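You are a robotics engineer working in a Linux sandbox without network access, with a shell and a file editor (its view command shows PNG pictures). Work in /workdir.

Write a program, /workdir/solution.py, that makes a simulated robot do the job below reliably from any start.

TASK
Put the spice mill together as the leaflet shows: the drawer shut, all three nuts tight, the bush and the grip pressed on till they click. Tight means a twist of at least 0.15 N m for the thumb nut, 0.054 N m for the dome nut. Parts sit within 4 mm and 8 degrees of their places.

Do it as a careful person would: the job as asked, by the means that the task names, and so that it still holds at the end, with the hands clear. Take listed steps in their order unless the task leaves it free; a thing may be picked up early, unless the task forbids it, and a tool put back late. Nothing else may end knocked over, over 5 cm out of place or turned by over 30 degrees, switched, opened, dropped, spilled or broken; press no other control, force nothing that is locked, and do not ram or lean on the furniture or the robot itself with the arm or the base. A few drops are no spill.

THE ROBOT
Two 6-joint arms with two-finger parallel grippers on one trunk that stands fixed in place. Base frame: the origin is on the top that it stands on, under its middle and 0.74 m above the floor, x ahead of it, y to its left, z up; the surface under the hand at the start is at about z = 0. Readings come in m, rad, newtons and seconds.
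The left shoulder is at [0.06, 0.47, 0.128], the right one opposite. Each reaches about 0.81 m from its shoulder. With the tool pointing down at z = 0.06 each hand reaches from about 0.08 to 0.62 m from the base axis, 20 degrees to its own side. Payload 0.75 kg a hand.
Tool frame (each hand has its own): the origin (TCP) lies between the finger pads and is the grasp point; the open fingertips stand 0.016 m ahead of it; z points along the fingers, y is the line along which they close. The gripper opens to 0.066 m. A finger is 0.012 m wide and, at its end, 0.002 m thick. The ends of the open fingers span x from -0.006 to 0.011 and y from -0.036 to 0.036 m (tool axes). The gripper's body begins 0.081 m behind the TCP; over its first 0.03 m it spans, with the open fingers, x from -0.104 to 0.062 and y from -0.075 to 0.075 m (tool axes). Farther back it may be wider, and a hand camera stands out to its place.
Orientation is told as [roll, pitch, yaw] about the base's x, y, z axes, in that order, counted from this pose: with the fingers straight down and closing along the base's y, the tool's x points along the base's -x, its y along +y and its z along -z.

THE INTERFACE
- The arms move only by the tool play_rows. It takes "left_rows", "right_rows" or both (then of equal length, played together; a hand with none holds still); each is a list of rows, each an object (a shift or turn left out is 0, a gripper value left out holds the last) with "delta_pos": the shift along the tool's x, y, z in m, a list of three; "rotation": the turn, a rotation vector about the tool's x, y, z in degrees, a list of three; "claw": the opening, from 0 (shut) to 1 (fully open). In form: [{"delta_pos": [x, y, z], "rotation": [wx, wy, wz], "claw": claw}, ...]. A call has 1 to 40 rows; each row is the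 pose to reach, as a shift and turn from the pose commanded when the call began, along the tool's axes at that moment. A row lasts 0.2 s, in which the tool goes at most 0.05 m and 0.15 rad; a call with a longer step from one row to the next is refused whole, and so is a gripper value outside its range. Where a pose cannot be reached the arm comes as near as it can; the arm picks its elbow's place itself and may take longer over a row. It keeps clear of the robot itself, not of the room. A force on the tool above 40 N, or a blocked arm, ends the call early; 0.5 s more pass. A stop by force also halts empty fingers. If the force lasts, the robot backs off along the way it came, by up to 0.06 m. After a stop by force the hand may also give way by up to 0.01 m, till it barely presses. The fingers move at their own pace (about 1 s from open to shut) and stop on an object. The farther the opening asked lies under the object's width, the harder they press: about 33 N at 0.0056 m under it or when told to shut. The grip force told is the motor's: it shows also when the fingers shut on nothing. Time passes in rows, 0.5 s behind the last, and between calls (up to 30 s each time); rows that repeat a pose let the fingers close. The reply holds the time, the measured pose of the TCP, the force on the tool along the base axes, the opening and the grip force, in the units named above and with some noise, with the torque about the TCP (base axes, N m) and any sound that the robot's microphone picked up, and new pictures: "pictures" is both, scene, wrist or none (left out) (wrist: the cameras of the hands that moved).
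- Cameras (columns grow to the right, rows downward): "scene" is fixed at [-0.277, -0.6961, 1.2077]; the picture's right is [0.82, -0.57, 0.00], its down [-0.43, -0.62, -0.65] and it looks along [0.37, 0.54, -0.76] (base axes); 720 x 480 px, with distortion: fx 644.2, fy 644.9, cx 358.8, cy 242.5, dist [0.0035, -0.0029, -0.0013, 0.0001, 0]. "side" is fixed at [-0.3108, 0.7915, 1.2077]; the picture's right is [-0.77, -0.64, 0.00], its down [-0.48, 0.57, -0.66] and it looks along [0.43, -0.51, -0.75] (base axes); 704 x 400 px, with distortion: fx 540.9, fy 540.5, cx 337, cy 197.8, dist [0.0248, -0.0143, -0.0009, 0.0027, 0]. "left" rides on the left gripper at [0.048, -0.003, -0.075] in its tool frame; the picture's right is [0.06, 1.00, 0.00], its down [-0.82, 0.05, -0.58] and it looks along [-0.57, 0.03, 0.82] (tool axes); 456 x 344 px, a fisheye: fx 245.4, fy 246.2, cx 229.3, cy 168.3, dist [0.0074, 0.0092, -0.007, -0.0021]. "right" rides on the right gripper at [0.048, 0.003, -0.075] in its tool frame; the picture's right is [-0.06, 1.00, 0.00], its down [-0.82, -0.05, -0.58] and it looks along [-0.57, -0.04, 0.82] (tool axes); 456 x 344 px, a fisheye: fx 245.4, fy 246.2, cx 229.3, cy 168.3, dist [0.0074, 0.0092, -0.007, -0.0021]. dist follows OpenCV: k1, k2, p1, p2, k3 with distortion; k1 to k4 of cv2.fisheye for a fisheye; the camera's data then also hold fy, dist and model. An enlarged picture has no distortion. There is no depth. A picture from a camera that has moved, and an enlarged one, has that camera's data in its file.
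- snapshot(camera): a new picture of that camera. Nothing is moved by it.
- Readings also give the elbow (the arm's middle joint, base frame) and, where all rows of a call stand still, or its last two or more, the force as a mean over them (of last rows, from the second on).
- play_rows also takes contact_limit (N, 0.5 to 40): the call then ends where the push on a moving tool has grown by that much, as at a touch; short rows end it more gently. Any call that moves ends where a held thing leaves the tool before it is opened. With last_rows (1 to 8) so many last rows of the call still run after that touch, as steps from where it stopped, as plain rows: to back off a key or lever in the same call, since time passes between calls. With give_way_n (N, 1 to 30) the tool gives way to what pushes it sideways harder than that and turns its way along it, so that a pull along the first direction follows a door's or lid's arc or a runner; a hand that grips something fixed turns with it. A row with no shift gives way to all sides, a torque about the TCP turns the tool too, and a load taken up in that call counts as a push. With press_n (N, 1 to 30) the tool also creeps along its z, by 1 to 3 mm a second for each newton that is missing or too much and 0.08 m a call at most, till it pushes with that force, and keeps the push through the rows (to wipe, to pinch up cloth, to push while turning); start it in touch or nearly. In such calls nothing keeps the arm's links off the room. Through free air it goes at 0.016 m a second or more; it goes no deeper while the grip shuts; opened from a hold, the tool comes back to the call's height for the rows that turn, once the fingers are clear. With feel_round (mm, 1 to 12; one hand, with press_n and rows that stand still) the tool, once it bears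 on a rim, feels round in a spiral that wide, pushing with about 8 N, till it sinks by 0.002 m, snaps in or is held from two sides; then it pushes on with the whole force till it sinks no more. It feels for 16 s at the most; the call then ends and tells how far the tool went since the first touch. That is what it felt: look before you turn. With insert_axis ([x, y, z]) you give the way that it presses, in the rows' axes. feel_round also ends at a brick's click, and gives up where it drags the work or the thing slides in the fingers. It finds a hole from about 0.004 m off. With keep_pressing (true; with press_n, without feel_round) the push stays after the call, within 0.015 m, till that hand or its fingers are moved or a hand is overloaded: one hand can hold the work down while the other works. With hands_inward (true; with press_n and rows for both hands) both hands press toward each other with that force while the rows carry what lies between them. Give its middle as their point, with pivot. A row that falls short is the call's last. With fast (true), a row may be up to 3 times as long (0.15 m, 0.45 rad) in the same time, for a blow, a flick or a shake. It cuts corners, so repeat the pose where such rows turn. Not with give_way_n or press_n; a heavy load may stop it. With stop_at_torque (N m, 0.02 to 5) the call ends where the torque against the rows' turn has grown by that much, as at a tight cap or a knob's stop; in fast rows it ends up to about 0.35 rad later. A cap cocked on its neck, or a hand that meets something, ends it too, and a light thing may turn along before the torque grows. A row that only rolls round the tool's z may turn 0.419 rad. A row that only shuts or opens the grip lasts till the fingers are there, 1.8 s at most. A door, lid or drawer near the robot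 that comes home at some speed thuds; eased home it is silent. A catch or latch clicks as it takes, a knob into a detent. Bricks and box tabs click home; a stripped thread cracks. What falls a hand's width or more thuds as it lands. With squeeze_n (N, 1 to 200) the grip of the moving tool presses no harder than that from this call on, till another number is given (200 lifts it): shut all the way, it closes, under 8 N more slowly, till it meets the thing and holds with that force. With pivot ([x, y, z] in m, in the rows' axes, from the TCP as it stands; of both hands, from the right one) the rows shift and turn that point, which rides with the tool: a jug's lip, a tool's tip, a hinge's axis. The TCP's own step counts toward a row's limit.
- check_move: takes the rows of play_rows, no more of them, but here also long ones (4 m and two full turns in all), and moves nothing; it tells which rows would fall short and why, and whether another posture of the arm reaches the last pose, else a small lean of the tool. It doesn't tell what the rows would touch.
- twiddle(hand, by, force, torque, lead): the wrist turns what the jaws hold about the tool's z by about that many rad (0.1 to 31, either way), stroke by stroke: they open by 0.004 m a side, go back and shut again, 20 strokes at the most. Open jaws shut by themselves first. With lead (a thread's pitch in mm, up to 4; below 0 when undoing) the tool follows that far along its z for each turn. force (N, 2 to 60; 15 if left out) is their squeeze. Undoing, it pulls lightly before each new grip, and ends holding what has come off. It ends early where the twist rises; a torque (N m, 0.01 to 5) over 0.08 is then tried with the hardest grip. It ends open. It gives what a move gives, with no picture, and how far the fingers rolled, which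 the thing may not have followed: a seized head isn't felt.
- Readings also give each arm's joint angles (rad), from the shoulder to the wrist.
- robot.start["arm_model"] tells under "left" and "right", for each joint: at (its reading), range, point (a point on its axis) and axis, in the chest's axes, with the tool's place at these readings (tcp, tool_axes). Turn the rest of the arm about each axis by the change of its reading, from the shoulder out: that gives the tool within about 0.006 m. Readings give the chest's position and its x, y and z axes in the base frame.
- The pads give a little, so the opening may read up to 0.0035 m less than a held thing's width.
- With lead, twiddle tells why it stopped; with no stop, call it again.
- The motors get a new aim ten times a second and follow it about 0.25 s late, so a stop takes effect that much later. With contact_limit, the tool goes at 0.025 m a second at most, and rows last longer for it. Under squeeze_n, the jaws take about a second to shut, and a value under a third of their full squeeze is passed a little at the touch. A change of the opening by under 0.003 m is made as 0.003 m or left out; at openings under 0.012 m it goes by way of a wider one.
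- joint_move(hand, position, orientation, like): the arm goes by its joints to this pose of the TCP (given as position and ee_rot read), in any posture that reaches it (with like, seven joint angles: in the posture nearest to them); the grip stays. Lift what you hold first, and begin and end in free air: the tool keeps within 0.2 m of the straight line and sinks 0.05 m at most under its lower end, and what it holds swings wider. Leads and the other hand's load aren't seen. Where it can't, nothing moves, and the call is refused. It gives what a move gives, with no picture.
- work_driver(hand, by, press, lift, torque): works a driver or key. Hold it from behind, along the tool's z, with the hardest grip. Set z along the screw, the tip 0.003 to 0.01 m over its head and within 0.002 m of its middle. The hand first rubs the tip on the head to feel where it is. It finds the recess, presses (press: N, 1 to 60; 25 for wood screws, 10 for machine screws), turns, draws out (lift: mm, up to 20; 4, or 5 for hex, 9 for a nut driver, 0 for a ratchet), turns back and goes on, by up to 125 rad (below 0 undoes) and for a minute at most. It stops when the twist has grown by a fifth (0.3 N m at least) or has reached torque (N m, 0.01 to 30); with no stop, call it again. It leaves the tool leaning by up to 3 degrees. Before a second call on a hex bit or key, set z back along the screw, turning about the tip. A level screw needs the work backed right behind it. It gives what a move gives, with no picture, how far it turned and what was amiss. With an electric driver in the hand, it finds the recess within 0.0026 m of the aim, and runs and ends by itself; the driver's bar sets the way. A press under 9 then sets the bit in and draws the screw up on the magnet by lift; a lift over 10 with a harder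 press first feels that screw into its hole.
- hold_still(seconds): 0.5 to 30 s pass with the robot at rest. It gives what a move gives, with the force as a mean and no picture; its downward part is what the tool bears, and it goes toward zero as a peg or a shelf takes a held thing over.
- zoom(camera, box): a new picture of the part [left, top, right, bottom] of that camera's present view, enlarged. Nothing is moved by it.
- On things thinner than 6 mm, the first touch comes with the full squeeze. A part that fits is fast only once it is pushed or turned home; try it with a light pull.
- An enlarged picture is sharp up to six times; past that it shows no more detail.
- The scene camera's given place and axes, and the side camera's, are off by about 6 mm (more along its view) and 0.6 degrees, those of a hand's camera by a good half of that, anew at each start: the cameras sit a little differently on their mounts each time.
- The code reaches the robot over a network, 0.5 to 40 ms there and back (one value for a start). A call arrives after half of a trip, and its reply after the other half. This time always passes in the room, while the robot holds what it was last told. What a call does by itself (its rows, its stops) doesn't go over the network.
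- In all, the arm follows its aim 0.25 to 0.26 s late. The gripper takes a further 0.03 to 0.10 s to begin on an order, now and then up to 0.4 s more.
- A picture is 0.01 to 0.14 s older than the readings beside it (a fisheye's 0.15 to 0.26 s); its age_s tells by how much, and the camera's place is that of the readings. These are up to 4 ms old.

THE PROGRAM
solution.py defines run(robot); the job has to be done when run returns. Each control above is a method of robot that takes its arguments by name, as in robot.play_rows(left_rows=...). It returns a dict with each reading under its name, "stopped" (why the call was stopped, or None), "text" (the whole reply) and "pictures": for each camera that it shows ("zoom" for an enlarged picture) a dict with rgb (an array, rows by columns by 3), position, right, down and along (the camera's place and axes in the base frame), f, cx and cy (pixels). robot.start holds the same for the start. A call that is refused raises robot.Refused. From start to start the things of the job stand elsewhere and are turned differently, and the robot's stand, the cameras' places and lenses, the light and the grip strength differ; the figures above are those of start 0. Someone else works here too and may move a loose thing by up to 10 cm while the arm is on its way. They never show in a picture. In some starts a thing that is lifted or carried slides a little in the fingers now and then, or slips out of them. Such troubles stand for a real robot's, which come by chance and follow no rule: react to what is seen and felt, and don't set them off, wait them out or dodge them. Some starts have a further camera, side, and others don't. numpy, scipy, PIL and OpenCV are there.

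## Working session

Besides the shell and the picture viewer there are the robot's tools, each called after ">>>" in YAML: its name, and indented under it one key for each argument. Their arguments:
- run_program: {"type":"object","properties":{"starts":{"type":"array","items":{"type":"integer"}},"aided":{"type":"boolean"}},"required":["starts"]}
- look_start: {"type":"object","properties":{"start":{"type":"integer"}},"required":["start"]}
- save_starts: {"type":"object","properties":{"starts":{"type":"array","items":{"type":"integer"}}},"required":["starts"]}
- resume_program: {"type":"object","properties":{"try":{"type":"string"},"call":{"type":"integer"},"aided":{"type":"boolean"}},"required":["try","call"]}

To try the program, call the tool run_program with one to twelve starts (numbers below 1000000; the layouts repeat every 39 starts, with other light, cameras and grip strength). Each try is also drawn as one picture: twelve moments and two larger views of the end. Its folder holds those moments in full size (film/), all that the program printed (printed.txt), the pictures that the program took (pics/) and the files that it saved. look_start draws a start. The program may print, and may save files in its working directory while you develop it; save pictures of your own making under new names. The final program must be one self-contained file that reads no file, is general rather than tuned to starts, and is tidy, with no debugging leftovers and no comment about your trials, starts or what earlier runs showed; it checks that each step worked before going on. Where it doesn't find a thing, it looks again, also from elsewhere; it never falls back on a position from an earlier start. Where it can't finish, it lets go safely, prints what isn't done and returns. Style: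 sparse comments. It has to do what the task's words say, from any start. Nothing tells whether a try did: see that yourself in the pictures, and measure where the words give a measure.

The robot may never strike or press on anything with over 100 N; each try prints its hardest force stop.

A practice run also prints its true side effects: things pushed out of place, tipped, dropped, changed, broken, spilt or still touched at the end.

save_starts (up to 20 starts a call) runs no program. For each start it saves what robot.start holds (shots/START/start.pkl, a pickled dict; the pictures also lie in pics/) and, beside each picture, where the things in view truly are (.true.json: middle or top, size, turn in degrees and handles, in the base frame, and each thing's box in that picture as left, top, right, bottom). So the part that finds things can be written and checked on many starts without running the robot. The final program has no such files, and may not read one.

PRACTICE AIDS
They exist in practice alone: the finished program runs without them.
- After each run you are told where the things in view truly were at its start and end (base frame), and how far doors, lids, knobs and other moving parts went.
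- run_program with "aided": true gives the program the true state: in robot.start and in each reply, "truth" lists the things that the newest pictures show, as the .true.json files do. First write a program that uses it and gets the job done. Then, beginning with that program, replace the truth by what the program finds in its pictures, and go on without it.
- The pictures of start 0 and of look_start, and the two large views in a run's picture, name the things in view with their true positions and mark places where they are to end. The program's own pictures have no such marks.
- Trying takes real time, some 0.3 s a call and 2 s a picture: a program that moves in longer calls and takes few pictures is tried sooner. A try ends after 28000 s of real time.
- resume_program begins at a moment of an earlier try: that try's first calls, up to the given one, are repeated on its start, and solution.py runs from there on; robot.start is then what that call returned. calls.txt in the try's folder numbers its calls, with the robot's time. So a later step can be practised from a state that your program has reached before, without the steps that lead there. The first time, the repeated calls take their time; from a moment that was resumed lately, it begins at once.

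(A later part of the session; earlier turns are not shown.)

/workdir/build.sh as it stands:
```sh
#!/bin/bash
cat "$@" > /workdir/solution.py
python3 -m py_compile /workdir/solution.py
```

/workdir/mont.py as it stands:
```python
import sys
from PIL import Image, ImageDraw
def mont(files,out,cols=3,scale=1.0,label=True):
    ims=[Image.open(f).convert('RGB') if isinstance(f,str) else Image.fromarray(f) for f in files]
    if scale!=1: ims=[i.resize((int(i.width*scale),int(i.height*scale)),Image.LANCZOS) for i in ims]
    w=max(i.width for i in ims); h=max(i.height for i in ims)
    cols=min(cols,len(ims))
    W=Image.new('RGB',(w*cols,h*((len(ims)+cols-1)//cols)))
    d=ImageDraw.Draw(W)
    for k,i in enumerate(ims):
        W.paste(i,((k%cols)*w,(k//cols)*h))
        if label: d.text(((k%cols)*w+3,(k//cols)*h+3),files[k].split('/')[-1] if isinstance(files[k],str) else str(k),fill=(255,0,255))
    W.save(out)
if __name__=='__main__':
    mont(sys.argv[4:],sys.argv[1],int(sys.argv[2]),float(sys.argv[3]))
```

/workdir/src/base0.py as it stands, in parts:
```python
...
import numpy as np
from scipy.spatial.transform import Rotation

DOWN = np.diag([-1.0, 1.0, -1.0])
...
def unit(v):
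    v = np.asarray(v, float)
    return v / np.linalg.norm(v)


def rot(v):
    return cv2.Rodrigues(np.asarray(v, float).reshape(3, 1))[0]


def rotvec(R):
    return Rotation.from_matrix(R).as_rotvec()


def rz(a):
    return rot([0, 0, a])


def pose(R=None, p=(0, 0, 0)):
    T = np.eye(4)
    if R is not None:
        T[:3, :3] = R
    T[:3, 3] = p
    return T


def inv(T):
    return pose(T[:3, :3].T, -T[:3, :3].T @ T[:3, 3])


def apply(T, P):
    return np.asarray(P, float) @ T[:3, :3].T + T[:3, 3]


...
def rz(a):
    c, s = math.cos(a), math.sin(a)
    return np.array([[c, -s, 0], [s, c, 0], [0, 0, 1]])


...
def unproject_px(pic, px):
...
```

>>> run_program:
  starts: [0,39,78]
  aided: true

```text
start 0: the program ran to its end; ended at 211 s after 223 calls; force stops 0; side effects: none; picture: runs/008_start0/film.png
truly, at the start (base frame, m): mill drawer middle [0.104, 0.1, 0.021], turned -91.0 degrees; grinding spindle middle [0.306, 0.481, 0.01], turned 40.0 degrees; grinding ring middle [0.201, -0.002, 0.01], turned -79.0 degrees; brass hopper middle [0.101, 0.286, 0.018], turned -2.0 degrees; mill bridge middle [0.378, 0.332, 0.006], turned 153.0 degrees; spacer middle [0.274, -0.114, 0.006], turned -139.0 degrees; notched collar middle [0.211, -0.126, 0.005], turned 119.0 degrees; mill crank middle [0.392, -0.149, 0.012], turned 67.0 degrees; thumb nut middle [0.44, -0.027, 0.007], turned 46.0 degrees; thumb nut middle [0.44, -0.36, 0.007], turned -18.0 degrees; nylon bush middle [0.197, -0.062, 0.009], turned 127.0 degrees; dome nut middle [0.237, -0.208, 0.01], turned -45.0 degrees; crank grip middle [0.329, -0.413, 0.013], turned -1.0 degrees; spindle block middle [0.445, 0.2, 0.011], turned -90.0 degrees; split peas jar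 middle [0.715, 0.65, 0.09], turned -85.0 degrees
truly, at the end (base frame, m): mill drawer middle [0.104, 0.1, 0.021], turned -91.0 degrees; grinding spindle middle [0.306, 0.481, 0.01], turned 40.0 degrees; grinding ring middle [0.201, -0.002, 0.01], turned -79.0 degrees; brass hopper middle [0.101, 0.286, 0.018], turned -2.0 degrees; mill bridge middle [0.378, 0.332, 0.006], turned 153.0 degrees; spacer middle [0.274, -0.114, 0.006], turned -139.0 degrees; notched collar middle [0.211, -0.126, 0.005], turned 119.0 degrees; mill crank middle [0.392, -0.149, 0.012], turned 67.0 degrees; thumb nut middle [0.44, -0.027, 0.007], turned 46.0 degrees; thumb nut middle [0.44, -0.36, 0.007], turned -18.0 degrees; nylon bush middle [0.197, -0.062, 0.009], turned 127.0 degrees; dome nut middle [0.237, -0.208, 0.01], turned -45.0 degrees; crank grip middle [0.329, -0.413, 0.013], turned -1.0 degrees; spindle block middle [0.445, 0.2, 0.011], turned -90.0 degrees
58  0.04   1.583 -0.347] None
 right t 149.2 err mm [ 1.2  0.1 -6.9] deg [ 0.7   0.44 -0.07] f [-1.7 -4.6 -2.6] q [ 1.244  0.661  0.     0.552 -0.003  1.943  1.061] None
 right t 152.2 err mm [ 2.3  0.1 -2.4] deg [0.62 0.19 0.22] f [0.1 0.4 1.1] q [1.194 0.691 0.    0.6   0.003 1.864 0.977] None
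 right t 155.2 err mm [  1.5   1.4 -17.3] deg [ 1.62  1.32 -0.05] f [0.8 6.3 1.2] q [ 1.257  0.464  0.     1.136 -0.131  1.47   0.951] None
 right t 158.8 err mm [  1.5   1.3 -16. ] deg [0.69 1.94 0.01] f [ 1.   3.1 -0.7] q [ 1.178  0.422  0.     1.115 -0.044  1.573  0.307] None
 right t 162.7 err mm [ -0.5   0.4 -13.9] deg [-0.96  1.46  0.22] f [ 2.6  1.3 -0.2] q [ 0.925  0.375  0.     1.248  0.082  1.426 -0.667] None
 right t 166.5 err mm [-1.9 -0.5 -6.6] deg [ 0.06  1.09 -0.02] f [-3.  -4.9 -3.6] q [1.073 0.564 0.    0.7   0.009 1.983 0.147] None
 right t 169.9 err mm [-1.5 -2.8 -9.5] deg [ 0.27  1.43 -0.06] f [1.2 2.5 0.7] q [ 1.182 -0.126  0.     1.888 -0.108  1.04   0.269] None
 right t 173.3 err mm [-3.4 -1.6 -6.9] deg [0.08 0.92 0.02] f [-2.9 -4.1 -2. ] q [ 1.004  0.339  0.     1.183  0.017  1.574 -0.007] None
 right t 176.8 err mm [-1.6 -1.1 -7.4] deg [ 0.44  1.01 -0.26] f [-2.1 -5.4 -2.9] q [1.192 0.524 0.    0.693 0.028 1.977 0.356] None
 right t 180.0 err mm [-0.7 -0.5 -6.6] deg [0.   0.78 0.46] f [-3.  -5.4 -2.2] q [1.098 0.682 0.    0.475 0.038 2.11  0.031] None
 right t 183.4 err mm [  2.7  -1.1 -17.9] deg [-0.88  2.01  0.66] f [3.4 5.  1. ] q [ 0.911  0.454  0.     1.072  0.049  1.592 -0.492] None
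 right t 186.4 err mm [ 1.9 -0.1 -8.9] deg [-0.35  0.99 -0.24] f [-2.5 -3.8 -1.6] q [ 0.96   0.545  0.     0.707 -0.03   1.955 -0.361] None
 right t 189.8 err mm [-0.1 -0.6 -9.3] deg [0.22 1.58 0.08] f [ 2.3  3.2 -0.4] q [ 1.068  0.044  0.     1.733 -0.009  1.066  0.045] None
 right t 192.9 err mm [-3.  -1.5 -7.1] deg [-0.06  1.03 -0.03] f [-1.9 -3.4 -1.2] q [ 1.056  0.311  0.     1.3    0.005  1.433 -0.042] None
 right t 196.5 err mm [ -1.5  -0.2 -14.7] deg [ 1.04  1.63 -0.24] f [-0.5 -0.8 -2.1] q [ 1.265  0.311  0.     1.267 -0.106  1.475  0.696] None
 right t 199.7 err mm [-0.3  0.3 -6.8] deg [0.53 0.53 0.15] f [-2.8 -6.  -3. ] q [1.136 0.632 0.    0.625 0.042 1.965 0.623] None
 right t 204.6 err mm [  0.5  -1.4 -14.7] deg [-1.43  1.33  0.15] f [2.7 4.1 0.5] q [ 0.82   0.29   0.     1.417  0.199  1.283 -0.976] None
 right t 208.0 err mm [-0.6 -2.  -7.7] deg [-0.46  0.83  0.27] f [-2.8 -5.5 -1.5] q [ 0.967  0.431  0.     1.045  0.016  1.651 -0.445] None

start 39: the program ran to its end; ended at 208 s after 223 calls; force stops 0; side effects: none; picture: runs/008_start39/film.png
truly, at the start (base frame, m): mill drawer middle [0.104, 0.1, 0.021], turned -91.0 degrees; grinding spindle middle [0.306, 0.481, 0.01], turned 40.0 degrees; grinding ring middle [0.201, -0.002, 0.01], turned -79.0 degrees; brass hopper middle [0.101, 0.286, 0.018], turned -2.0 degrees; mill bridge middle [0.378, 0.332, 0.006], turned 153.0 degrees; spacer middle [0.274, -0.114, 0.006], turned -139.0 degrees; notched collar middle [0.211, -0.126, 0.005], turned 119.0 degrees; mill crank middle [0.392, -0.149, 0.012], turned 67.0 degrees; thumb nut middle [0.44, -0.027, 0.007], turned 46.0 degrees; thumb nut middle [0.44, -0.36, 0.007], turned -18.0 degrees; nylon bush middle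 [0.197, -0.062, 0.009], turned 127.0 degrees; dome nut middle [0.237, -0.208, 0.01], turned -45.0 degrees; crank grip middle [0.329, -0.413, 0.013], turned -1.0 degrees; spindle block middle [0.445, 0.2, 0.011], turned -90.0 degrees
truly, at the end (base frame, m): mill drawer middle [0.104, 0.1, 0.021], turned -91.0 degrees; grinding spindle middle [0.306, 0.481, 0.01], turned 40.0 degrees; grinding ring middle [0.201, -0.002, 0.01], turned -79.0 degrees; brass hopper middle [0.101, 0.286, 0.018], turned -2.0 degrees; mill bridge middle [0.378, 0.332, 0.006], turned 153.0 degrees; spacer middle [0.274, -0.114, 0.006], turned -139.0 degrees; notched collar middle [0.211, -0.126, 0.005], turned 119.0 degrees; mill crank middle [0.392, -0.149, 0.012], turned 67.0 degrees; thumb nut middle [0.44, -0.027, 0.007], turned 46.0 degrees; thumb nut middle [0.44, -0.36, 0.007], turned -18.0 degrees; nylon bush middle [0.197, -0.062, 0.009], turned 127.0 degrees; dome nut middle [0.237, -0.208, 0.01], turned -45.0 degrees; crank grip middle [0.329, -0.413, 0.013], turned -1.0 degrees; spindle block middle [0.445, 0.2, 0.011], turned -90.0 degrees
037  1.573 -0.34 ] None
 right t 147.6 err mm [-0.1  0.8 -7.3] deg [ 1.04  0.56 -0.18] f [-2.  -6.3 -3. ] q [ 1.248  0.672  0.     0.532 -0.003  1.957  1.063] None
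 right t 150.6 err mm [ 1.4 -0.6 -7.5] deg [0.91 0.42 0.21] f [-1.6 -4.  -1. ] q [1.196 0.682 0.    0.635 0.003 1.845 0.977] None
 right t 153.5 err mm [ -0.1  -0.2 -17.8] deg [ 1.65  1.26 -0.16] f [1.6 6.7 0.5] q [ 1.26   0.457  0.     1.148 -0.131  1.466  0.955] None
 right t 157.1 err mm [ -0.2  -0.2 -18.7] deg [ 0.91  2.05 -0.23] f [ 0.8  3.5 -0.2] q [ 1.18   0.417  0.     1.131 -0.045  1.566  0.305] None
 right t 160.9 err mm [ -0.2  -1.1 -11.8] deg [-0.83  1.34  0.28] f [2.5 2.2 0.5] q [ 0.922  0.368  0.     1.251  0.082  1.426 -0.668] None
 right t 164.7 err mm [ 0.3 -1.4 -6.2] deg [ 0.08  0.98 -0.25] f [-3.1 -5.2 -3.3] q [1.07  0.562 0.    0.703 0.007 1.979 0.138] None
 right t 168.0 err mm [ 1.5 -0.1 -8.5] deg [ 0.33  1.77 -0.06] f [1.3 2.7 0.5] q [ 1.176 -0.112  0.     1.869 -0.105  1.051  0.262] None
 right t 171.4 err mm [-0.5  0.7 -7.2] deg [-0.09  0.92  0.02] f [-2.4 -3.7 -1.4] q [ 0.998  0.353  0.     1.162  0.019  1.581 -0.01 ] None
 right t 174.8 err mm [ 1.4 -0.3 -8. ] deg [ 0.21  0.55 -0.26] f [-2.  -5.4 -2.8] q [1.187 0.525 0.    0.693 0.028 1.969 0.351] None
 right t 177.9 err mm [ 0.5 -1.  -6.4] deg [0.09 0.85 0.18] f [-2.2 -6.3 -2.7] q [1.098 0.689 0.    0.461 0.037 2.119 0.023] None
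 right t 181.3 err mm [  2.7   1.  -17.7] deg [-0.98  2.08  0.09] f [3.5 5.7 0.4] q [ 0.915  0.464  0.     1.054  0.049  1.6   -0.501] None
 right t 184.3 err mm [ 2.2  0.7 -7.6] deg [-0.48  0.64 -0.07] f [-3.8 -5.  -3.6] q [ 0.96   0.546  0.     0.7   -0.026  1.957 -0.358] None
 right t 187.7 err mm [  0.7   0.3 -13. ] deg [0.1  1.7  0.09] f [1.9 2.7 0.4] q [ 1.066  0.051  0.     1.738 -0.005  1.056  0.044] None
 right t 190.6 err mm [-2.4 -1.5 -5.9] deg [ 0.05  0.92 -0.03] f [-1.3 -3.7 -2. ] q [ 1.056  0.311  0.     1.297  0.003  1.435 -0.044] None
 right t 194.2 err mm [ -0.6  -0.1 -15. ] deg [ 1.04  1.51 -0.24] f [ 0.  -0.3 -1.8] q [ 1.264  0.311  0.     1.269 -0.108  1.473  0.695] None
 right t 197.4 err mm [ 1.1  0.5 -6.3] deg [0.41 0.64 0.26] f [-3.  -6.3 -2.9] q [1.133 0.641 0.    0.611 0.044 1.972 0.623] None
 right t 202.1 err mm [ -0.3   0.5 -15.6] deg [-1.43  1.22  0.37] f [3.5 4.2 0.3] q [ 0.824  0.293  0.     1.415  0.202  1.279 -0.97 ] None
 right t 205.5 err mm [-1.4 -1.8 -7. ] deg [-0.41  0.89 -0.13] f [-3.5 -3.8 -1.8] q [ 0.969  0.433  0.     1.042  0.016  1.656 -0.449] None

start 78: the program ran to its end; ended at 206 s after 223 calls; force stops 0; side effects: none; picture: runs/008_start78/film.png
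truly, at the start (base frame, m): mill drawer middle [0.104, 0.1, 0.021], turned -91.0 degrees; grinding spindle middle [0.306, 0.481, 0.01], turned 40.0 degrees; grinding ring middle [0.201, -0.002, 0.01], turned -79.0 degrees; brass hopper middle [0.101, 0.286, 0.018], turned -2.0 degrees; mill bridge middle [0.378, 0.332, 0.006], turned 153.0 degrees; spacer middle [0.274, -0.114, 0.006], turned -139.0 degrees; notched collar middle [0.211, -0.126, 0.005], turned 119.0 degrees; mill crank middle [0.392, -0.149, 0.012], turned 67.0 degrees; thumb nut middle [0.44, -0.027, 0.007], turned 46.0 degrees; thumb nut middle [0.44, -0.36, 0.007], turned -18.0 degrees; nylon bush middle [0.197, -0.062, 0.009], turned 127.0 degrees; dome nut middle [0.237, -0.208, 0.01], turned -45.0 degrees; crank grip middle [0.329, -0.413, 0.013], turned -1.0 degrees; spindle block middle [0.445, 0.2, 0.011], turned -90.0 degrees; split peas jar middle [0.715, 0.65, 0.09], turned -85.0 degrees
truly, at the end (base frame, m): mill drawer middle [0.104, 0.1, 0.021], turned -91.0 degrees; grinding spindle middle [0.306, 0.481, 0.01], turned 40.0 degrees; grinding ring middle [0.201, -0.002, 0.01], turned -79.0 degrees; brass hopper middle [0.101, 0.286, 0.018], turned -2.0 degrees; mill bridge middle [0.378, 0.332, 0.006], turned 153.0 degrees; spacer middle [0.274, -0.114, 0.006], turned -139.0 degrees; notched collar middle [0.211, -0.126, 0.005], turned 119.0 degrees; mill crank middle [0.392, -0.149, 0.012], turned 67.0 degrees; thumb nut middle [0.44, -0.027, 0.007], turned 46.0 degrees; thumb nut middle [0.44, -0.36, 0.007], turned -18.0 degrees; nylon bush middle [0.197, -0.062, 0.009], turned 127.0 degrees; dome nut middle [0.237, -0.208, 0.01], turned -45.0 degrees; crank grip middle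 [0.329, -0.413, 0.013], turned -1.0 degrees; spindle block middle [0.445, 0.2, 0.011], turned -90.0 degrees
61  0.037  1.58  -0.34 ] None
 right t 146.2 err mm [ 0.1 -0.4 -7.9] deg [ 0.93  0.39 -0.3 ] f [-2.  -6.3 -2.6] q [ 1.246  0.653  0.     0.569 -0.005  1.934  1.059] None
 right t 149.2 err mm [ 0.6 -0.9 -4.9] deg [0.56 0.25 0.1 ] f [0.1 1.  2. ] q [1.197 0.675 0.    0.639 0.003 1.843 0.977] None
 right t 152.1 err mm [  0.5   0.8 -16.9] deg [ 1.6   1.37 -0.16] f [1.2 5.1 0.7] q [ 1.258  0.461  0.     1.14  -0.129  1.47   0.951] None
 right t 155.7 err mm [ -0.4   0.4 -19.6] deg [0.7  2.12 0.12] f [ 0.4  1.4 -0.9] q [ 1.18   0.419  0.     1.133 -0.042  1.564  0.312] None
 right t 159.4 err mm [ -0.5  -2.3 -14.4] deg [-1.08  1.57  0.17] f [ 0.3  0.9 -0.8] q [ 0.922  0.368  0.     1.26   0.08   1.424 -0.67 ] None
 right t 163.2 err mm [ 0.4 -0.5 -6.9] deg [ 0.17  1.09 -0.02] f [-2.7 -5.8 -3.5] q [1.072 0.569 0.    0.693 0.007 1.984 0.141] None
 right t 166.5 err mm [ 0.2 -0.6 -9.9] deg [0.03 1.66 0.05] f [0.7 2.5 0.4] q [ 1.175 -0.113  0.     1.878 -0.099  1.042  0.26 ] None
 right t 169.8 err mm [-0.5 -0.8 -6. ] deg [0.03 0.86 0.25] f [-2.2 -3.2 -1.7] q [ 0.998  0.347  0.     1.168  0.017  1.581 -0.009] None
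 right t 173.2 err mm [-1.5  0.8 -6.9] deg [ 0.31  1.01 -0.03] f [-2.  -5.7 -2.5] q [1.192 0.536 0.    0.67  0.028 1.988 0.361] None
 right t 176.3 err mm [ 0.3  0.7 -6.8] deg [0.04 0.68 0.17] f [-2.7 -5.  -2.7] q [1.098 0.698 0.    0.447 0.038 2.122 0.026] None
 right t 179.7 err mm [  0.6  -0.1 -16.3] deg [-0.84  1.9   0.43] f [3.5 5.3 1.5] q [ 0.916  0.452  0.     1.068  0.049  1.595 -0.492] None
 right t 182.6 err mm [ 0.3  0.2 -5.8] deg [-0.42  0.87 -0.07] f [-2.9 -5.1 -1.8] q [ 0.962  0.543  0.     0.698 -0.028  1.962 -0.354] None
 right t 185.9 err mm [ -0.1  -1.3 -10.2] deg [-0.1   1.64 -0.18] f [ 1.7  3.  -0.2] q [ 1.065  0.044  0.     1.738 -0.002  1.063  0.035] None
 right t 188.9 err mm [-1.5 -1.8 -7.2] deg [0.08 0.69 0.19] f [-1.2 -4.  -0.8] q [ 1.054  0.309  0.     1.302  0.003  1.428 -0.042] None
 right t 192.4 err mm [ -0.    0.3 -16.7] deg [ 1.12  1.51 -0.52] f [-0.8 -0.3 -1.9] q [ 1.264  0.312  0.     1.271 -0.11   1.47   0.691] None
 right t 195.6 err mm [ 1.4  0.6 -6.9] deg [0.69 0.87 0.31] f [-2.6 -6.7 -1.4] q [1.134 0.649 0.    0.595 0.042 1.984 0.625] None
 right t 200.3 err mm [ -0.3  -0.4 -15.5] deg [-1.37  1.27  0.15] f [2.9 3.9 0.7] q [ 0.824  0.291  0.     1.419  0.202  1.278 -0.976] None
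 right t 203.7 err mm [-2.  -2.1 -8.2] deg [-0.47  1.12  0.04] f [-0.7 -1.3  0.2] q [ 0.97   0.431  0.     1.047  0.014  1.655 -0.445] None
```

```bash
cd /workdir; ls -la --time-style=full-iso runs/008_start*/ | grep -E "log|printed|solution|calls|film.png"; sed -n 23,66p runs/008_start0/printed.txt | cut -c1-110; python3 - <<'EOF'
import pickle,numpy as np
from mont import mont
L=pickle.load(open('runs/008_start0/log.pkl','rb'))
z=[l['pic']['rgb'][::-1,::-1].copy() for l in L if l['tag']=='zoom']
mont(z[0:44:4][:12],'v/a.png',4,0.8)
EOF
```

```text
-rw-r--r--  1 agent agent     4460 1970-01-01 00:00:00.000000000 +0000 calls.txt
-rw-r--r--  1 agent agent  1596746 1970-01-01 00:00:00.000000000 +0000 film.png
-rw-r--r--  1 agent agent 50112808 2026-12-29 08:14:34.381554949 +0000 log.pkl
-rw-r--r--  1 agent agent     7724 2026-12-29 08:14:26.739463875 +0000 printed.txt
-rw-r--r--  1 agent agent     8313 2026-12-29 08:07:52.715372971 +0000 solution.py
-rw-r--r--  1 agent agent     4459 1970-01-01 00:00:00.000000000 +0000 calls.txt
-rw-r--r--  1 agent agent  1592271 1970-01-01 00:00:00.000000000 +0000 film.png
-rw-r--r--  1 agent agent 50112808 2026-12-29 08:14:28.097555231 +0000 log.pkl
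-rw-r--r--  1 agent agent     7736 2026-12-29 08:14:20.029687034 +0000 printed.txt
-rw-r--r--  1 agent agent     8313 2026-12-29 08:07:58.109747317 +0000 solution.py
-rw-r--r--  1 agent agent     4458 1970-01-01 00:00:00.000000000 +0000 calls.txt
-rw-r--r--  1 agent agent  1531925 1970-01-01 00:00:00.000000000 +0000 film.png
-rw-r--r--  1 agent agent 50112808 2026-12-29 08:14:27.161555273 +0000 log.pkl
-rw-r--r--  1 agent agent     7727 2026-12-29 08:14:18.627725198 +0000 printed.txt
-rw-r--r--  1 agent agent     8313 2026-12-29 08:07:53.468251358 +0000 solution.py
start left t 87.1 err mm [-2.2  3.2 -2.9] deg [-0.92  0.4  -0.11] f [-2.3  3.5 -1.7] q [ 0.935  0.131  0.     
0 1 [-1.5  2.3 -3.2] [-2.3  3.4 -2. ]
0 1 [-0.7  1.7 -3.7] [-2.9  2.6 -1.2]
0 1 [ 0.4  1.8 -3. ] [-2.4  3.  -2.4]
0 1 [ 1.9  1.9 -3.2] [-2.6  3.  -1.5]
0 1 [ 2.8  1.1 -3. ] [-3.2  2.7 -1. ]
0 1 [ 4.9  2.1 -3.2] [-2.2  2.7 -1.1]
0 -1 [ 5.1  1.8 -2.2] [-2.7  3.6 -2.4]
0 -1 [ 5.2  1.7 -2.1] [-2.   2.2 -0.7]
0 -1 [ 4.1  1.  -2.2] [ 0.7 -0.1 -0.6]
0 -1 [ 4.   1.  -2.3] [-0.3 -0.1 -0.3]
0 -1 [ 3.8  0.8 -2.3] [ 1.1 -1.5 -0.1]
0 -1 [ 3.1  0.5 -2.4] [ 1.5 -1.7  0.9]
1 1 [ 2.2  1.6 -4.3] [ 2.2 -3.1  1.7]
1 1 [ 1.9  1.8 -4.7] [ 1.8 -2.4  1.3]
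1 1 [ 2.   1.8 -4.8] [ 1.6 -2.5  1.1]
1 1 [ 1.4  2.4 -6.1] [ 2.3 -3.2  1.3]
1 1 [ 1.4  3.2 -6.9] [ 2.5 -5.2  0.9]
1 1 [ 1.3  3.8 -6.9] [ 3.6 -3.4  0.5]
1 -1 [ 1.2  3.9 -6.9] [ 2.1 -2.2 -0.1]
1 -1 [ 1.2  4.  -6.8] [ 1.3 -1.4  0.2]
1 -1 [ 1.2  4.  -6.7] [ 0.4 -1.6 -1.1]
1 -1 [ 1.2  3.9 -6.6] [-0.4  0.5 -1.4]
1 -1 [ 0.3  3.2 -6.2] [ 0.1 -0.1 -0.9]
1 -1 [ 0.6  2.7 -5.4] [-0.8  2.4 -2.1]
2 1 [ 0.5  2.7 -4.9] [ 0.1  1.8 -2. ]
2 1 [ 0.4  2.5 -3.5] [-1.4  2.4 -2.2]
2 1 [ 0.3  2.5 -3.3] [-1.6  1.8 -2.5]
2 1 [ 0.2  2.8 -2.6] [-0.7  1.9 -2.1]
2 1 [ 0.3  2.6 -2.4] [-1.7  1.6 -1.7]
2 1 [0.8 2.1 0.1] [-1.4  2.2 -0.9]
2 -1 [0.9 1.9 0.2] [0.4 0.2 0.6]
2 -1 [1.3 1.4 0.4] [0.5 0.5 0.8]
2 -1 [1.3 1.4 0.3] [ 0.5 -1.6  1. ]
2 -1 [ 1.6  0.8 -0.1] [ 1.  -2.2  1.7]
2 -1 [ 1.6  0.6 -0.6] [ 1.  -1.5  1.2]
2 -1 [ 1.7  0.5 -1.3] [ 0.6 -1.3  1.8]
[ 1.6  0.6 -1.6] [ 1.6 -1.7  1.8]
[ 1.5  0.6 -1.8] [ 1.3 -0.9  1.6]
[ 1.3  0.9 -2.1] [ 0.6 -0.7  1.2]
[ 1.2  0.9 -2.3] [-0.4  0.2  1.3]
[ 1.1  1.  -2.5] [ 0.1 -0.8  0.9]
 right t 134.2 err mm [-0.4 -3.9 -8.5] deg [-0.3   1.18  0.38] f [-1.7 -2.1 -0.9] q [ 0.874  0.251  0.     1.4
 right t 137.7 err mm [ -0.7   1.9 -12.7] deg [-0.96  1.21  0.55] f [3.4 2.7 0.4] q [ 0.658  0.171  0.     1.5
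```

View /workdir/v/a.png

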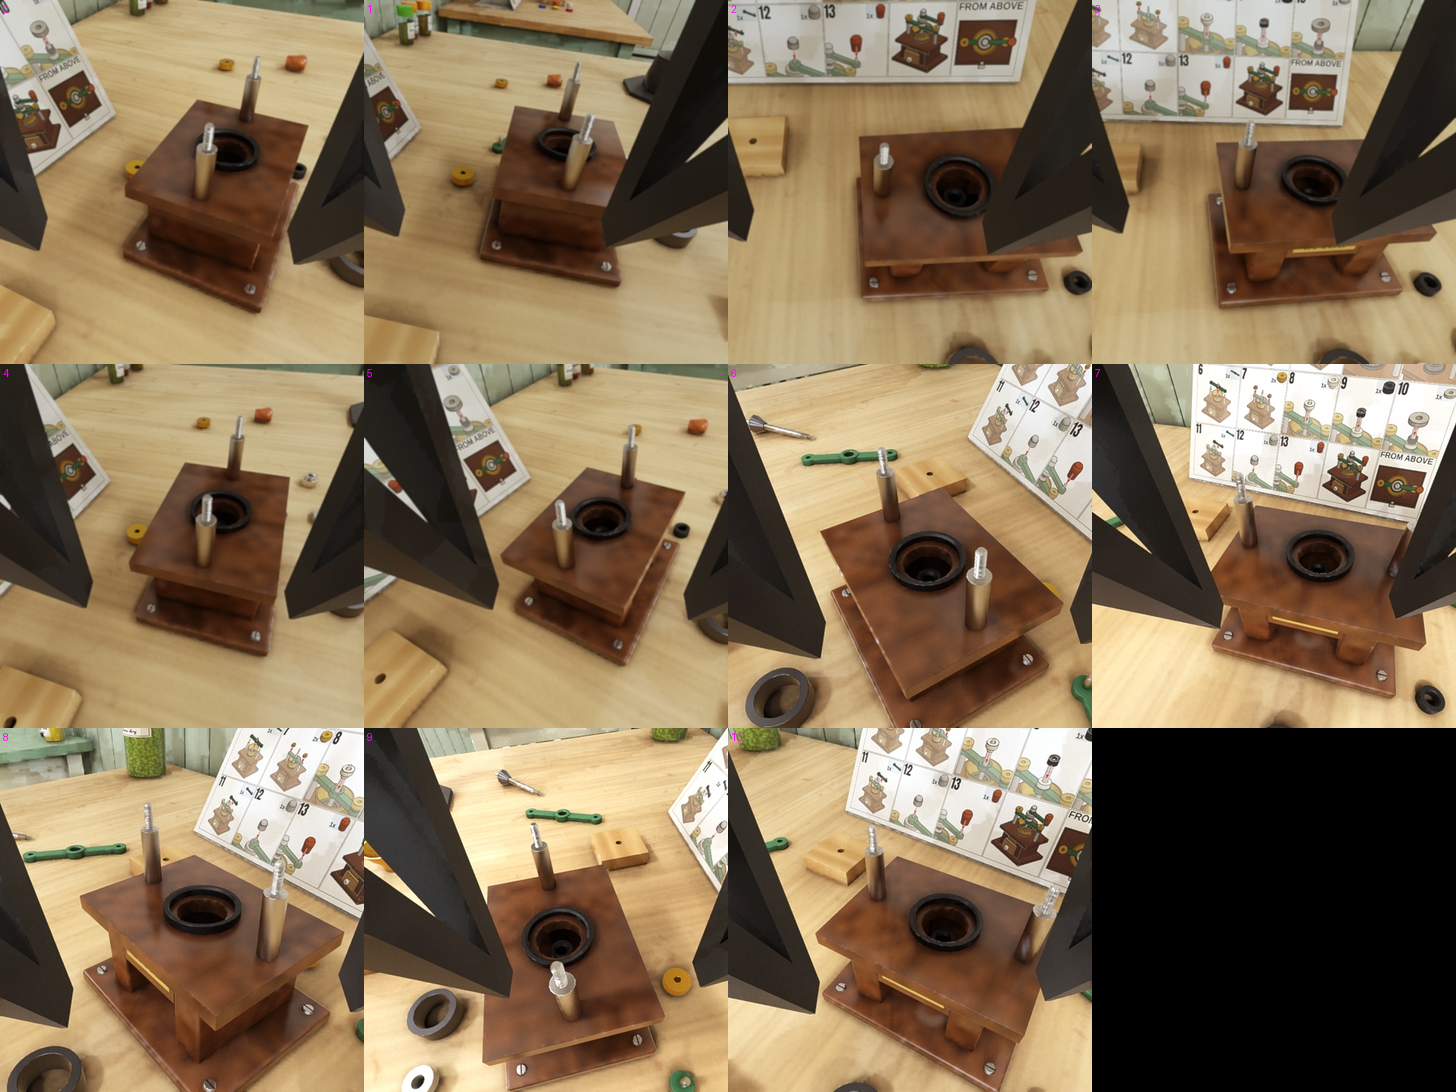

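```bash
cd /workdir
python3 - <<'EOF'
import sys,json; sys.path.insert(0,'src')
from base0 import *
def cam(f):
    d=json.load(open(f)); return {k:np.array(v) if isinstance(v,list) else v for k,v in d.items()}
A=cam('runs/001_start0/pics/005_zoom.json');B=cam('runs/001_start0/pics/011_zoom.json')
def tri(a,b):
    da=unproject_px(A,a)[0];db=unproject_px(B,b)[0]
    t=np.linalg.lstsq(np.c_[da,-db],B['position']-A['position'],rcond=None)[0]
    pa=A['position']+t[0]*da;pb=B['position']+t[1]*db
    return np.round((pa+pb)/2*1000,1), round(np.linalg.norm(pa-pb)*1000,1)
for n,a,b in [('top BL',(361,54),(212,182)),('top FL',(200,141),(338,261)),('top FR',(368,324),(480,133)),('top BR',(533,225),(356,60)),('top FL low',(200,153),(338,274)),('top FR low',(368,337),(480,144)),
 ('base FL',(181,222),(344,343)),('base FR',(356,415),(490,207)),('tipL',(302,39),(289,147)),('tipR',(442,181),(405,47)),('shL',(301,63),(289,166)),('shR',(439,203),(404,66)),('footL',(299,115),(289,207)),('footR',(435,256),(403,109)),('seat',(365,178),(347,153)),('scrFL',(211,227),(341,325)),('scrFR',(360,392),(465,205)),('bush',(228,448),(549,266)),('ring',(171,370),(496,310)),('spacer',(396,450),(506,178))]:
    print(n,*tri(a,b))
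for s in (0,1,2,3):
    d=pickle.load(open(f'shots/{s}/start.pkl','rb'))
    for side in ('left','right'):
        T=pose(Rotation.from_euler('xyz', d[side + '_ee_rot']).as_matrix() @ DOWN, d[side + '_position'])
        p=d['pictures'][side]
        C=pose(np.array([p['right'],p['down'],p['along']]).T,p['position'])
        M=inv(T)@C
        print(side,np.round(M[:3,3],4),np.round(np.degrees(rotvec(M[:3,:3])),2), np.round(M[:3,2],3), p['f'],p['cx'],p['cy'])
EOF
```

```text
top BL [390.   75.1  80.8] 1.5
top FL [275.1  74.1  81.4] 3.2
top FR [274.1 -82.5  82. ] 1.0
top BR [388.7 -81.6  83.1] 0.2
top FL low [275.   74.9  69.1] 1.6
top FR low [274.1 -83.1  70.3] 0.1
base FL [265.1  80.3   6.1] 0.2
base FR [265.2 -87.4   5.9] 3.8
tipL [332.   58.9 144.5] 1.1
tipR [331.7 -65.3 145.2] 0.3
shL [332.2  58.7 124.8] 1.5
shR [331.7 -65.1 126.4] 0.3
footL [332.9  58.1  80.8] 2.6
footR [332.2 -66.5  80.9] 0.1
seat [332.3  -3.7  85.7] 1.3
scrFL [278.1  68.3   4.4] 0.3
scrFR [278.3 -76.2   6.4] 0.0
bush [194.6 -66.3   9.9] 0.0
ring [197.8  -7.3  12.8] 1.1
spacer [ 271.5 -117.7    5.7] 0.1
left [ 0.0479 -0.0033 -0.0746] [-28.18 -26.38  83.67] [-0.574  0.036  0.818] 245.4 229.3 168.3
right [ 0.0478  0.0027 -0.0757] [-26.95 -28.5   90.23] [-0.574 -0.033  0.818] 245.4 229.3 168.3
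left [ 0.047  -0.003  -0.0748] [-28.04 -26.53  83.44] [-0.575  0.034  0.818] 245.4 229.3 168.3
right [ 0.0475  0.0029 -0.0758] [-26.81 -28.59  90.09] [-0.574 -0.035  0.818] 245.4 229.3 168.3
left [ 0.0475 -0.0029 -0.0749] [-27.98 -26.47  83.64] [-0.573  0.033  0.819] 245.4 229.3 168.3
right [ 0.0476  0.003  -0.0757] [-26.86 -28.67  90.23] [-0.575 -0.036  0.817] 245.4 229.3 168.3
left [ 0.0487 -0.0021 -0.0746] [-28.07 -26.51  83.65] [-0.574  0.033  0.818] 245.4 229.3 168.3
right [ 0.0481  0.0034 -0.0757] [-26.82 -28.58  90.11] [-0.574 -0.035  0.818] 245.4 229.3 168.3
```

```bash
cd /workdir; cat > src/vis0.py <<'EOF'


# ---------------------------------------------------------------- shapes

class Lathe:
    """A turned solid: (r, z) corners in mm, counter-clockwise round its section."""

    def __init__(self, profile, at=(0, 0, 0), R=None, soft=()):
        self.pr = np.array(profile, float) / 1000
        self.T = pose(R, np.array(at) / 1000)
        self.soft = soft
        a, b = self.pr, np.roll(self.pr, -1, 0)
        keep = (a[:, 0] > 0) | (b[:, 0] > 0)
        self.a, self.b = a[keep], b[keep]

    def hits(self, P, D):
        o, d = (P - self.T[:3, 3]) @ self.T[:3, :3], D @ self.T[:3, :3]
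        dz = np.where(np.abs(d[:, 2]) < 1e-9, 1e-9, d[:, 2])
        best = np.full(len(P), np.inf)
        dd, od, oo = (d[:, :2]**2).sum(1), (o[:, :2] * d[:, :2]).sum(1), (o[:, :2]**2).sum(1)
        for (r0, z0), (r1, z1) in zip(self.a, self.b):
            if abs(z1 - z0) < 1e-6:
                t = (z0 - o[:, 2]) / dz
                rr = oo + 2 * od * t + dd * t * t
                best = np.where((t > 0) & (t < best) & (rr >= min(r0, r1)**2) & (rr <= max(r0, r1)**2), t, best)
                continue
            k = (r1 - r0) / (z1 - z0)
            u, v = r0 + k * (o[:, 2] - z0), k * dz
            A, B, C = dd - v * v, od - u * v, oo - u * u
            A = np.where(np.abs(A) < 1e-12, 1e-12, A)
            disc = B * B - A * C
            root = np.sqrt(np.maximum(disc, 0))
            for t in ((-B - root) / A, (-B + root) / A):
                z = o[:, 2] + t * dz
                best = np.where((disc > 0) & (t > 0) & (t < best) & (z >= min(z0, z1)) & (z <= max(z0, z1)), t, best)
        return best

    def edges(self, eye, step):
        e = (eye - self.T[:3, 3]) @ self.T[:3, :3]
        out, n = [], len(self.pr)
        for i, (r, z) in enumerate(self.pr):
            (rp, zp), (rn, zn) = self.pr[i - 1], self.pr[(i + 1) % n]
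            n0, n1 = unit([z - zp, rp - r]), unit([zn - z, r - rn])
            if r > 0:
                m = max(12, int(2 * math.pi * r / step))
                a = (np.arange(m) + 0.5) * 2 * math.pi / m
                c, s, one = np.cos(a), np.sin(a), np.ones(m)
                P, N = np.c_[r * c, r * s, z * one], unit(n0 + n1)
                v = e - P
                rad = v[:, 0] * c + v[:, 1] * s
                outline = (rad * n0[0] + v[:, 2] * n0[1]) * (rad * n1[0] + v[:, 2] * n1[1]) < 0
                rows = np.c_[P, -s, c, 0 * one, N[0] * c, N[0] * s, N[1] * one, outline]
                out.append(rows[outline] if i in self.soft else rows)
            length = math.hypot(rn - r, zn - z)
            if zn > z + 1e-6 and max(r, rn) > 0:
                cos = -(n1[1] * (e[2] - z) - n1[0] * r) / (n1[0] * max(math.hypot(e[0], e[1]), 1e-9))
                if abs(cos) < 1:
                    m = max(1, round(length / step))
                    t = (np.arange(m) + 0.5) / m
                    for a in math.atan2(e[1], e[0]) + np.array([1, -1]) * math.acos(cos):
                        c, s = math.cos(a), math.sin(a)
                        rr = r + (rn - r) * t
                        rest = [(rn - r) * c / length, (rn - r) * s / length, (zn - z) / length, n1[0] * c, n1[0] * s, n1[1], 1]
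                        out.append(np.c_[rr * c, rr * s, z + (zn - z) * t, np.tile(rest, (m, 1))])
        E = np.vstack(out)
        R = self.T[:3, :3].T
        return np.c_[apply(self.T, E[:, :3]), E[:, 3:6] @ R, E[:, 6:9] @ R, E[:, 9]]


class Hull:
    """The convex hull of some corners, in mm."""

    def __init__(self, corners):
        self.V = np.array(corners, float) / 1000
        h = ConvexHull(self.V)
        self.planes = np.unique(h.equations.round(7), axis=0)
        self.lines = []
        for i, (face, others) in enumerate(zip(h.simplices, h.neighbors)):
            for k, j in enumerate(others):
                if j > i and h.equations[i, :3] @ h.equations[j, :3] < 0.999:
                    a, b = self.V[np.delete(face, k)]
                    self.lines.append((a, b, h.equations[i, :3], h.equations[j, :3]))

    def hits(self, P, D):
        den = D @ self.planes[:, :3].T
        den = np.where(np.abs(den) < 1e-12, 1e-12, den)
        t = -(P @ self.planes[:, :3].T + self.planes[:, 3]) / den
        t0, t1 = np.where(den < 0, t, -np.inf).max(1), np.where(den > 0, t, np.inf).min(1)
        return np.where((t0 < t1) & (t1 > 0), np.maximum(t0, 0), np.inf)

    def edges(self, eye, step):
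        out = [np.zeros((0, 10))]
        for a, b, n0, n1 in self.lines:
            f0, f1 = n0 @ (eye - a) > 0, n1 @ (eye - a) > 0
            if f0 or f1:
                m = max(1, round(np.linalg.norm(b - a) / step))
                t = (np.arange(m)[:, None] + 0.5) / m
                out.append(np.c_[a + (b - a) * t, np.tile([*unit(b - a), *unit(n0 + n1), f0 != f1], (m, 1))])
        return np.vstack(out)


def box(xs, ys, zs):
    return Hull([(x, y, z) for x in xs for y in ys for z in zs])


def tube(r_in, r_out, z0, z1, at=(0, 0, 0)):
    return Lathe([(r_in, z0), (r_out, z0), (r_out, z1), (r_in, z1)], at)


def first_hit(bodies, P, D):
    best = np.full(len(P), np.inf)
    for shape, T in bodies:
        o, d = (P - T[:3, 3]) @ T[:3, :3], D @ T[:3, :3]
        for solid in shape:
            best = np.minimum(best, solid.hits(o, d))
    return best


# ---------------------------------------------------------------- pictures

class View:
    """A picture; points and poses handed to it are in its camera's frame."""

    def __init__(self, pic):
        self.rgb = pic['rgb']
        self.h, self.w = self.rgb.shape[:2]
        self.f = np.array([pic['f'], pic.get('fy', pic['f'])])
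        self.c = np.array([pic['cx'], pic['cy']])
        self.fisheye = pic.get('model') == 'fisheye'
        self.k = pic.get('dist', [0] * 5)
        U, _, V = np.linalg.svd(np.array([pic['right'], pic['down'], pic['along']]).T)
        self.told = pose(U @ V, pic['position'])
        self.log = cv2.GaussianBlur(np.log(self.rgb.astype(np.float32) + 20), (0, 0), 0.7)

    def bend(self, t):
        k, u = self.k, t * t
        return 1 + u * (k[0] + u * (k[1] + (u * (k[2] + u * k[3]) if self.fisheye else 0)))

    def pixels(self, P):
        r = np.maximum(np.hypot(P[:, 0], P[:, 1]), 1e-9)
        t = np.arctan2(r, P[:, 2]) if self.fisheye else np.minimum(r / np.maximum(P[:, 2], 1e-6), 20)
        return P[:, :2] * (t * self.bend(np.minimum(t, 1.3)) / r)[:, None] * self.f + self.c

    def rays(self, px):
        u = (px - self.c) / self.f
        r = t = np.maximum(np.hypot(u[:, 0], u[:, 1]), 1e-9)
        for _ in range(4):
            t = r / self.bend(np.minimum(t, 1.3))
        t = t if self.fisheye else np.arctan(t)
        return np.c_[u * (np.sin(t) / r)[:, None], np.cos(t)]

    def inside(self, px, margin=3):
        ok = (px[:, 0] > margin) & (px[:, 1] > margin) & (px[:, 0] < self.w - 1 - margin) & (px[:, 1] < self.h - 1 - margin)
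        return ok & (np.linalg.norm(px - self.c, axis=1) < 250) if self.fisheye else ok

    def sample(self, image, px):
        px = px.astype(np.float32).reshape(len(px), -1, 2)
        return cv2.remap(image, px, None, cv2.INTER_LINEAR, borderMode=cv2.BORDER_REPLICATE)

    def outline(self, shape, T, others=(), spacing=5):
        """Visible edge points of a shape: own-frame points, pixels, outward normals, outline flags."""
        eye = inv(T)[:3, 3]
        step = spacing * np.linalg.norm(eye) / self.f[0]
        E = np.vstack([np.c_[e, np.full(len(e), i)] for i, e in enumerate(s.edges(eye, step) for s in shape)])
        P = apply(T, E[:, :3])
        px = self.pixels(P)
        keep = self.inside(px) & (P[:, 2] > 0.005)
        E, P, px = E[keep], P[keep], px[keep]
        Q = P + E[:, 6:9] @ T[:3, :3].T * 3e-4
        dist = np.linalg.norm(Q, axis=1)
        keep = first_hit([(shape, T), *others], Q, -Q / dist[:, None]) > dist
        tangent = self.pixels(P + E[:, 3:6] @ T[:3, :3].T * 1e-4) - px
        size = np.linalg.norm(tangent, axis=1)
        keep &= size > 0.2e-4 * self.f[0] / dist
        n = np.c_[tangent[:, 1], -tangent[:, 0]] / np.maximum(size, 1e-12)[:, None]
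        n *= np.where(((self.pixels(Q) - px) * n).sum(1) < 0, -1, 1)[:, None]
        return E[keep, :3], px[keep], n[keep], E[keep, 9] > 0, E[keep, 10].astype(int)

    def peaks(self, px, n, reach):
        """Offsets and strengths of the strongest colour steps along each normal."""
        s = np.arange(-reach - 2, reach + 3)
        line = px[:, None] + s[None, :, None] * n[:, None]
        side = np.c_[-n[:, 1], n[:, 0]][:, None]
        prof = sum(self.sample(self.log, line + k * side) for k in (-2, -1, 0, 1, 2)) / 5
        g = np.linalg.norm(prof[:, 2:] - prof[:, :-2], axis=2) / 2
        a, b, c = g[:, :-2], g[:, 1:-1], g[:, 2:]
        top = np.where((b >= a) & (b > c), b, 0)
        off = s[2:-2] + 0.5 * (a - c) / np.minimum(a - 2 * b + c, -1e-9) * (top > 0)
        idx = np.argsort(-top, axis=1)[:, :4]
        return np.take_along_axis(off, idx, 1), np.take_along_axis(top, idx, 1)


def moved(T, d):
    return T @ pose(rot(d[3:]), d[:3])


def offset(A, B):
    D = inv(A) @ B
    return np.r_[D[:3, 3], rotvec(D[:3, :3])]
EOF
sed -i 's/^from scipy.spatial.transform import Rotation/from scipy.spatial import ConvexHull\nfrom scipy.spatial.transform import Rotation/' src/base0.py
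cat > dev.py <<'EOF'
import sys,os,pickle,glob,json,time
def load(*files):
    g={'__name__':'sol'}
    src=''.join(open('/workdir/'+f).read() for f in files)
    open('/tmp/_dev_src.py','w').write(src)
    exec(compile(src,'/tmp/_dev_src.py','exec'),g)
    return g
EOF
cat > t1.py <<'EOF'
from dev import *
globals().update({k:v for k,v in load('src/base0.py','src/vis0.py').items() if k!='__name__'})
from mont import mont
D=dict(tx=57.5,ty=78.5,tz=87,tz0=75,bx=67,by=84,bz=12,py=62,pr=7,pz=132,tr=3,pt=151,so=27.5,si=23.5,sz=93,wx=46,wy=56,oy=29,oz=55)
def mill(d):
    s=[box((-d['tx'],d['tx']),(-d['ty'],d['ty']),(d['tz0'],d['tz'])), box((-d['bx'],d['bx']),(-d['by'],d['by']),(0,d['bz']))]
    for g in (1,-1):
        s.append(Lathe([(0,d['tz']),(d['pr'],d['tz']),(d['pr'],d['pz']),(d['tr'],d['pz']),(d['tr'],d['pt']-1),(d['tr']-1,d['pt']),(0,d['pt'])],(0,g*d['py'],0)))
        s.append(box((-d['wx'],d['wx']),(g*d['oy'],g*d['wy']),(d['bz'],d['tz0'])))
    s.append(tube(d['si'],d['so'],d['tz'],d['sz']))
    return s
def draw(v,items,scale=1):
    im=cv2.resize(v.rgb,None,fx=scale,fy=scale,interpolation=cv2.INTER_CUBIC)
    for shape,T,*o in items:
        P,px,n,ol,idx=v.outline(shape,T,o[0] if o else ())
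        for p,k in zip(px,ol): cv2.circle(im,(int(((p[0]+.5)*scale-.5)*16),int(((p[1]+.5)*scale-.5)*16)),12,(0,255,0) if k else (0,255,255),-1,cv2.LINE_AA,4)
    return im
if __name__=='__main__':
    L=pickle.load(open('runs/008_start0/log.pkl','rb'))
    W=pose(rz(0),[0.335,0,0])
    ims=[]
    for l in L:
        if l['tag']!='snap':
            v=View(l['pic']); t=time.time()
            ims.append(draw(v,[(mill(D),inv(v.told)@W)]))
    print(time.time()-t)
    mont(ims[:2]+ims[2::5][:7],'v/a.png',3,0.8)
EOF
python3 t1.py
```

```text
0.006638526916503906
```

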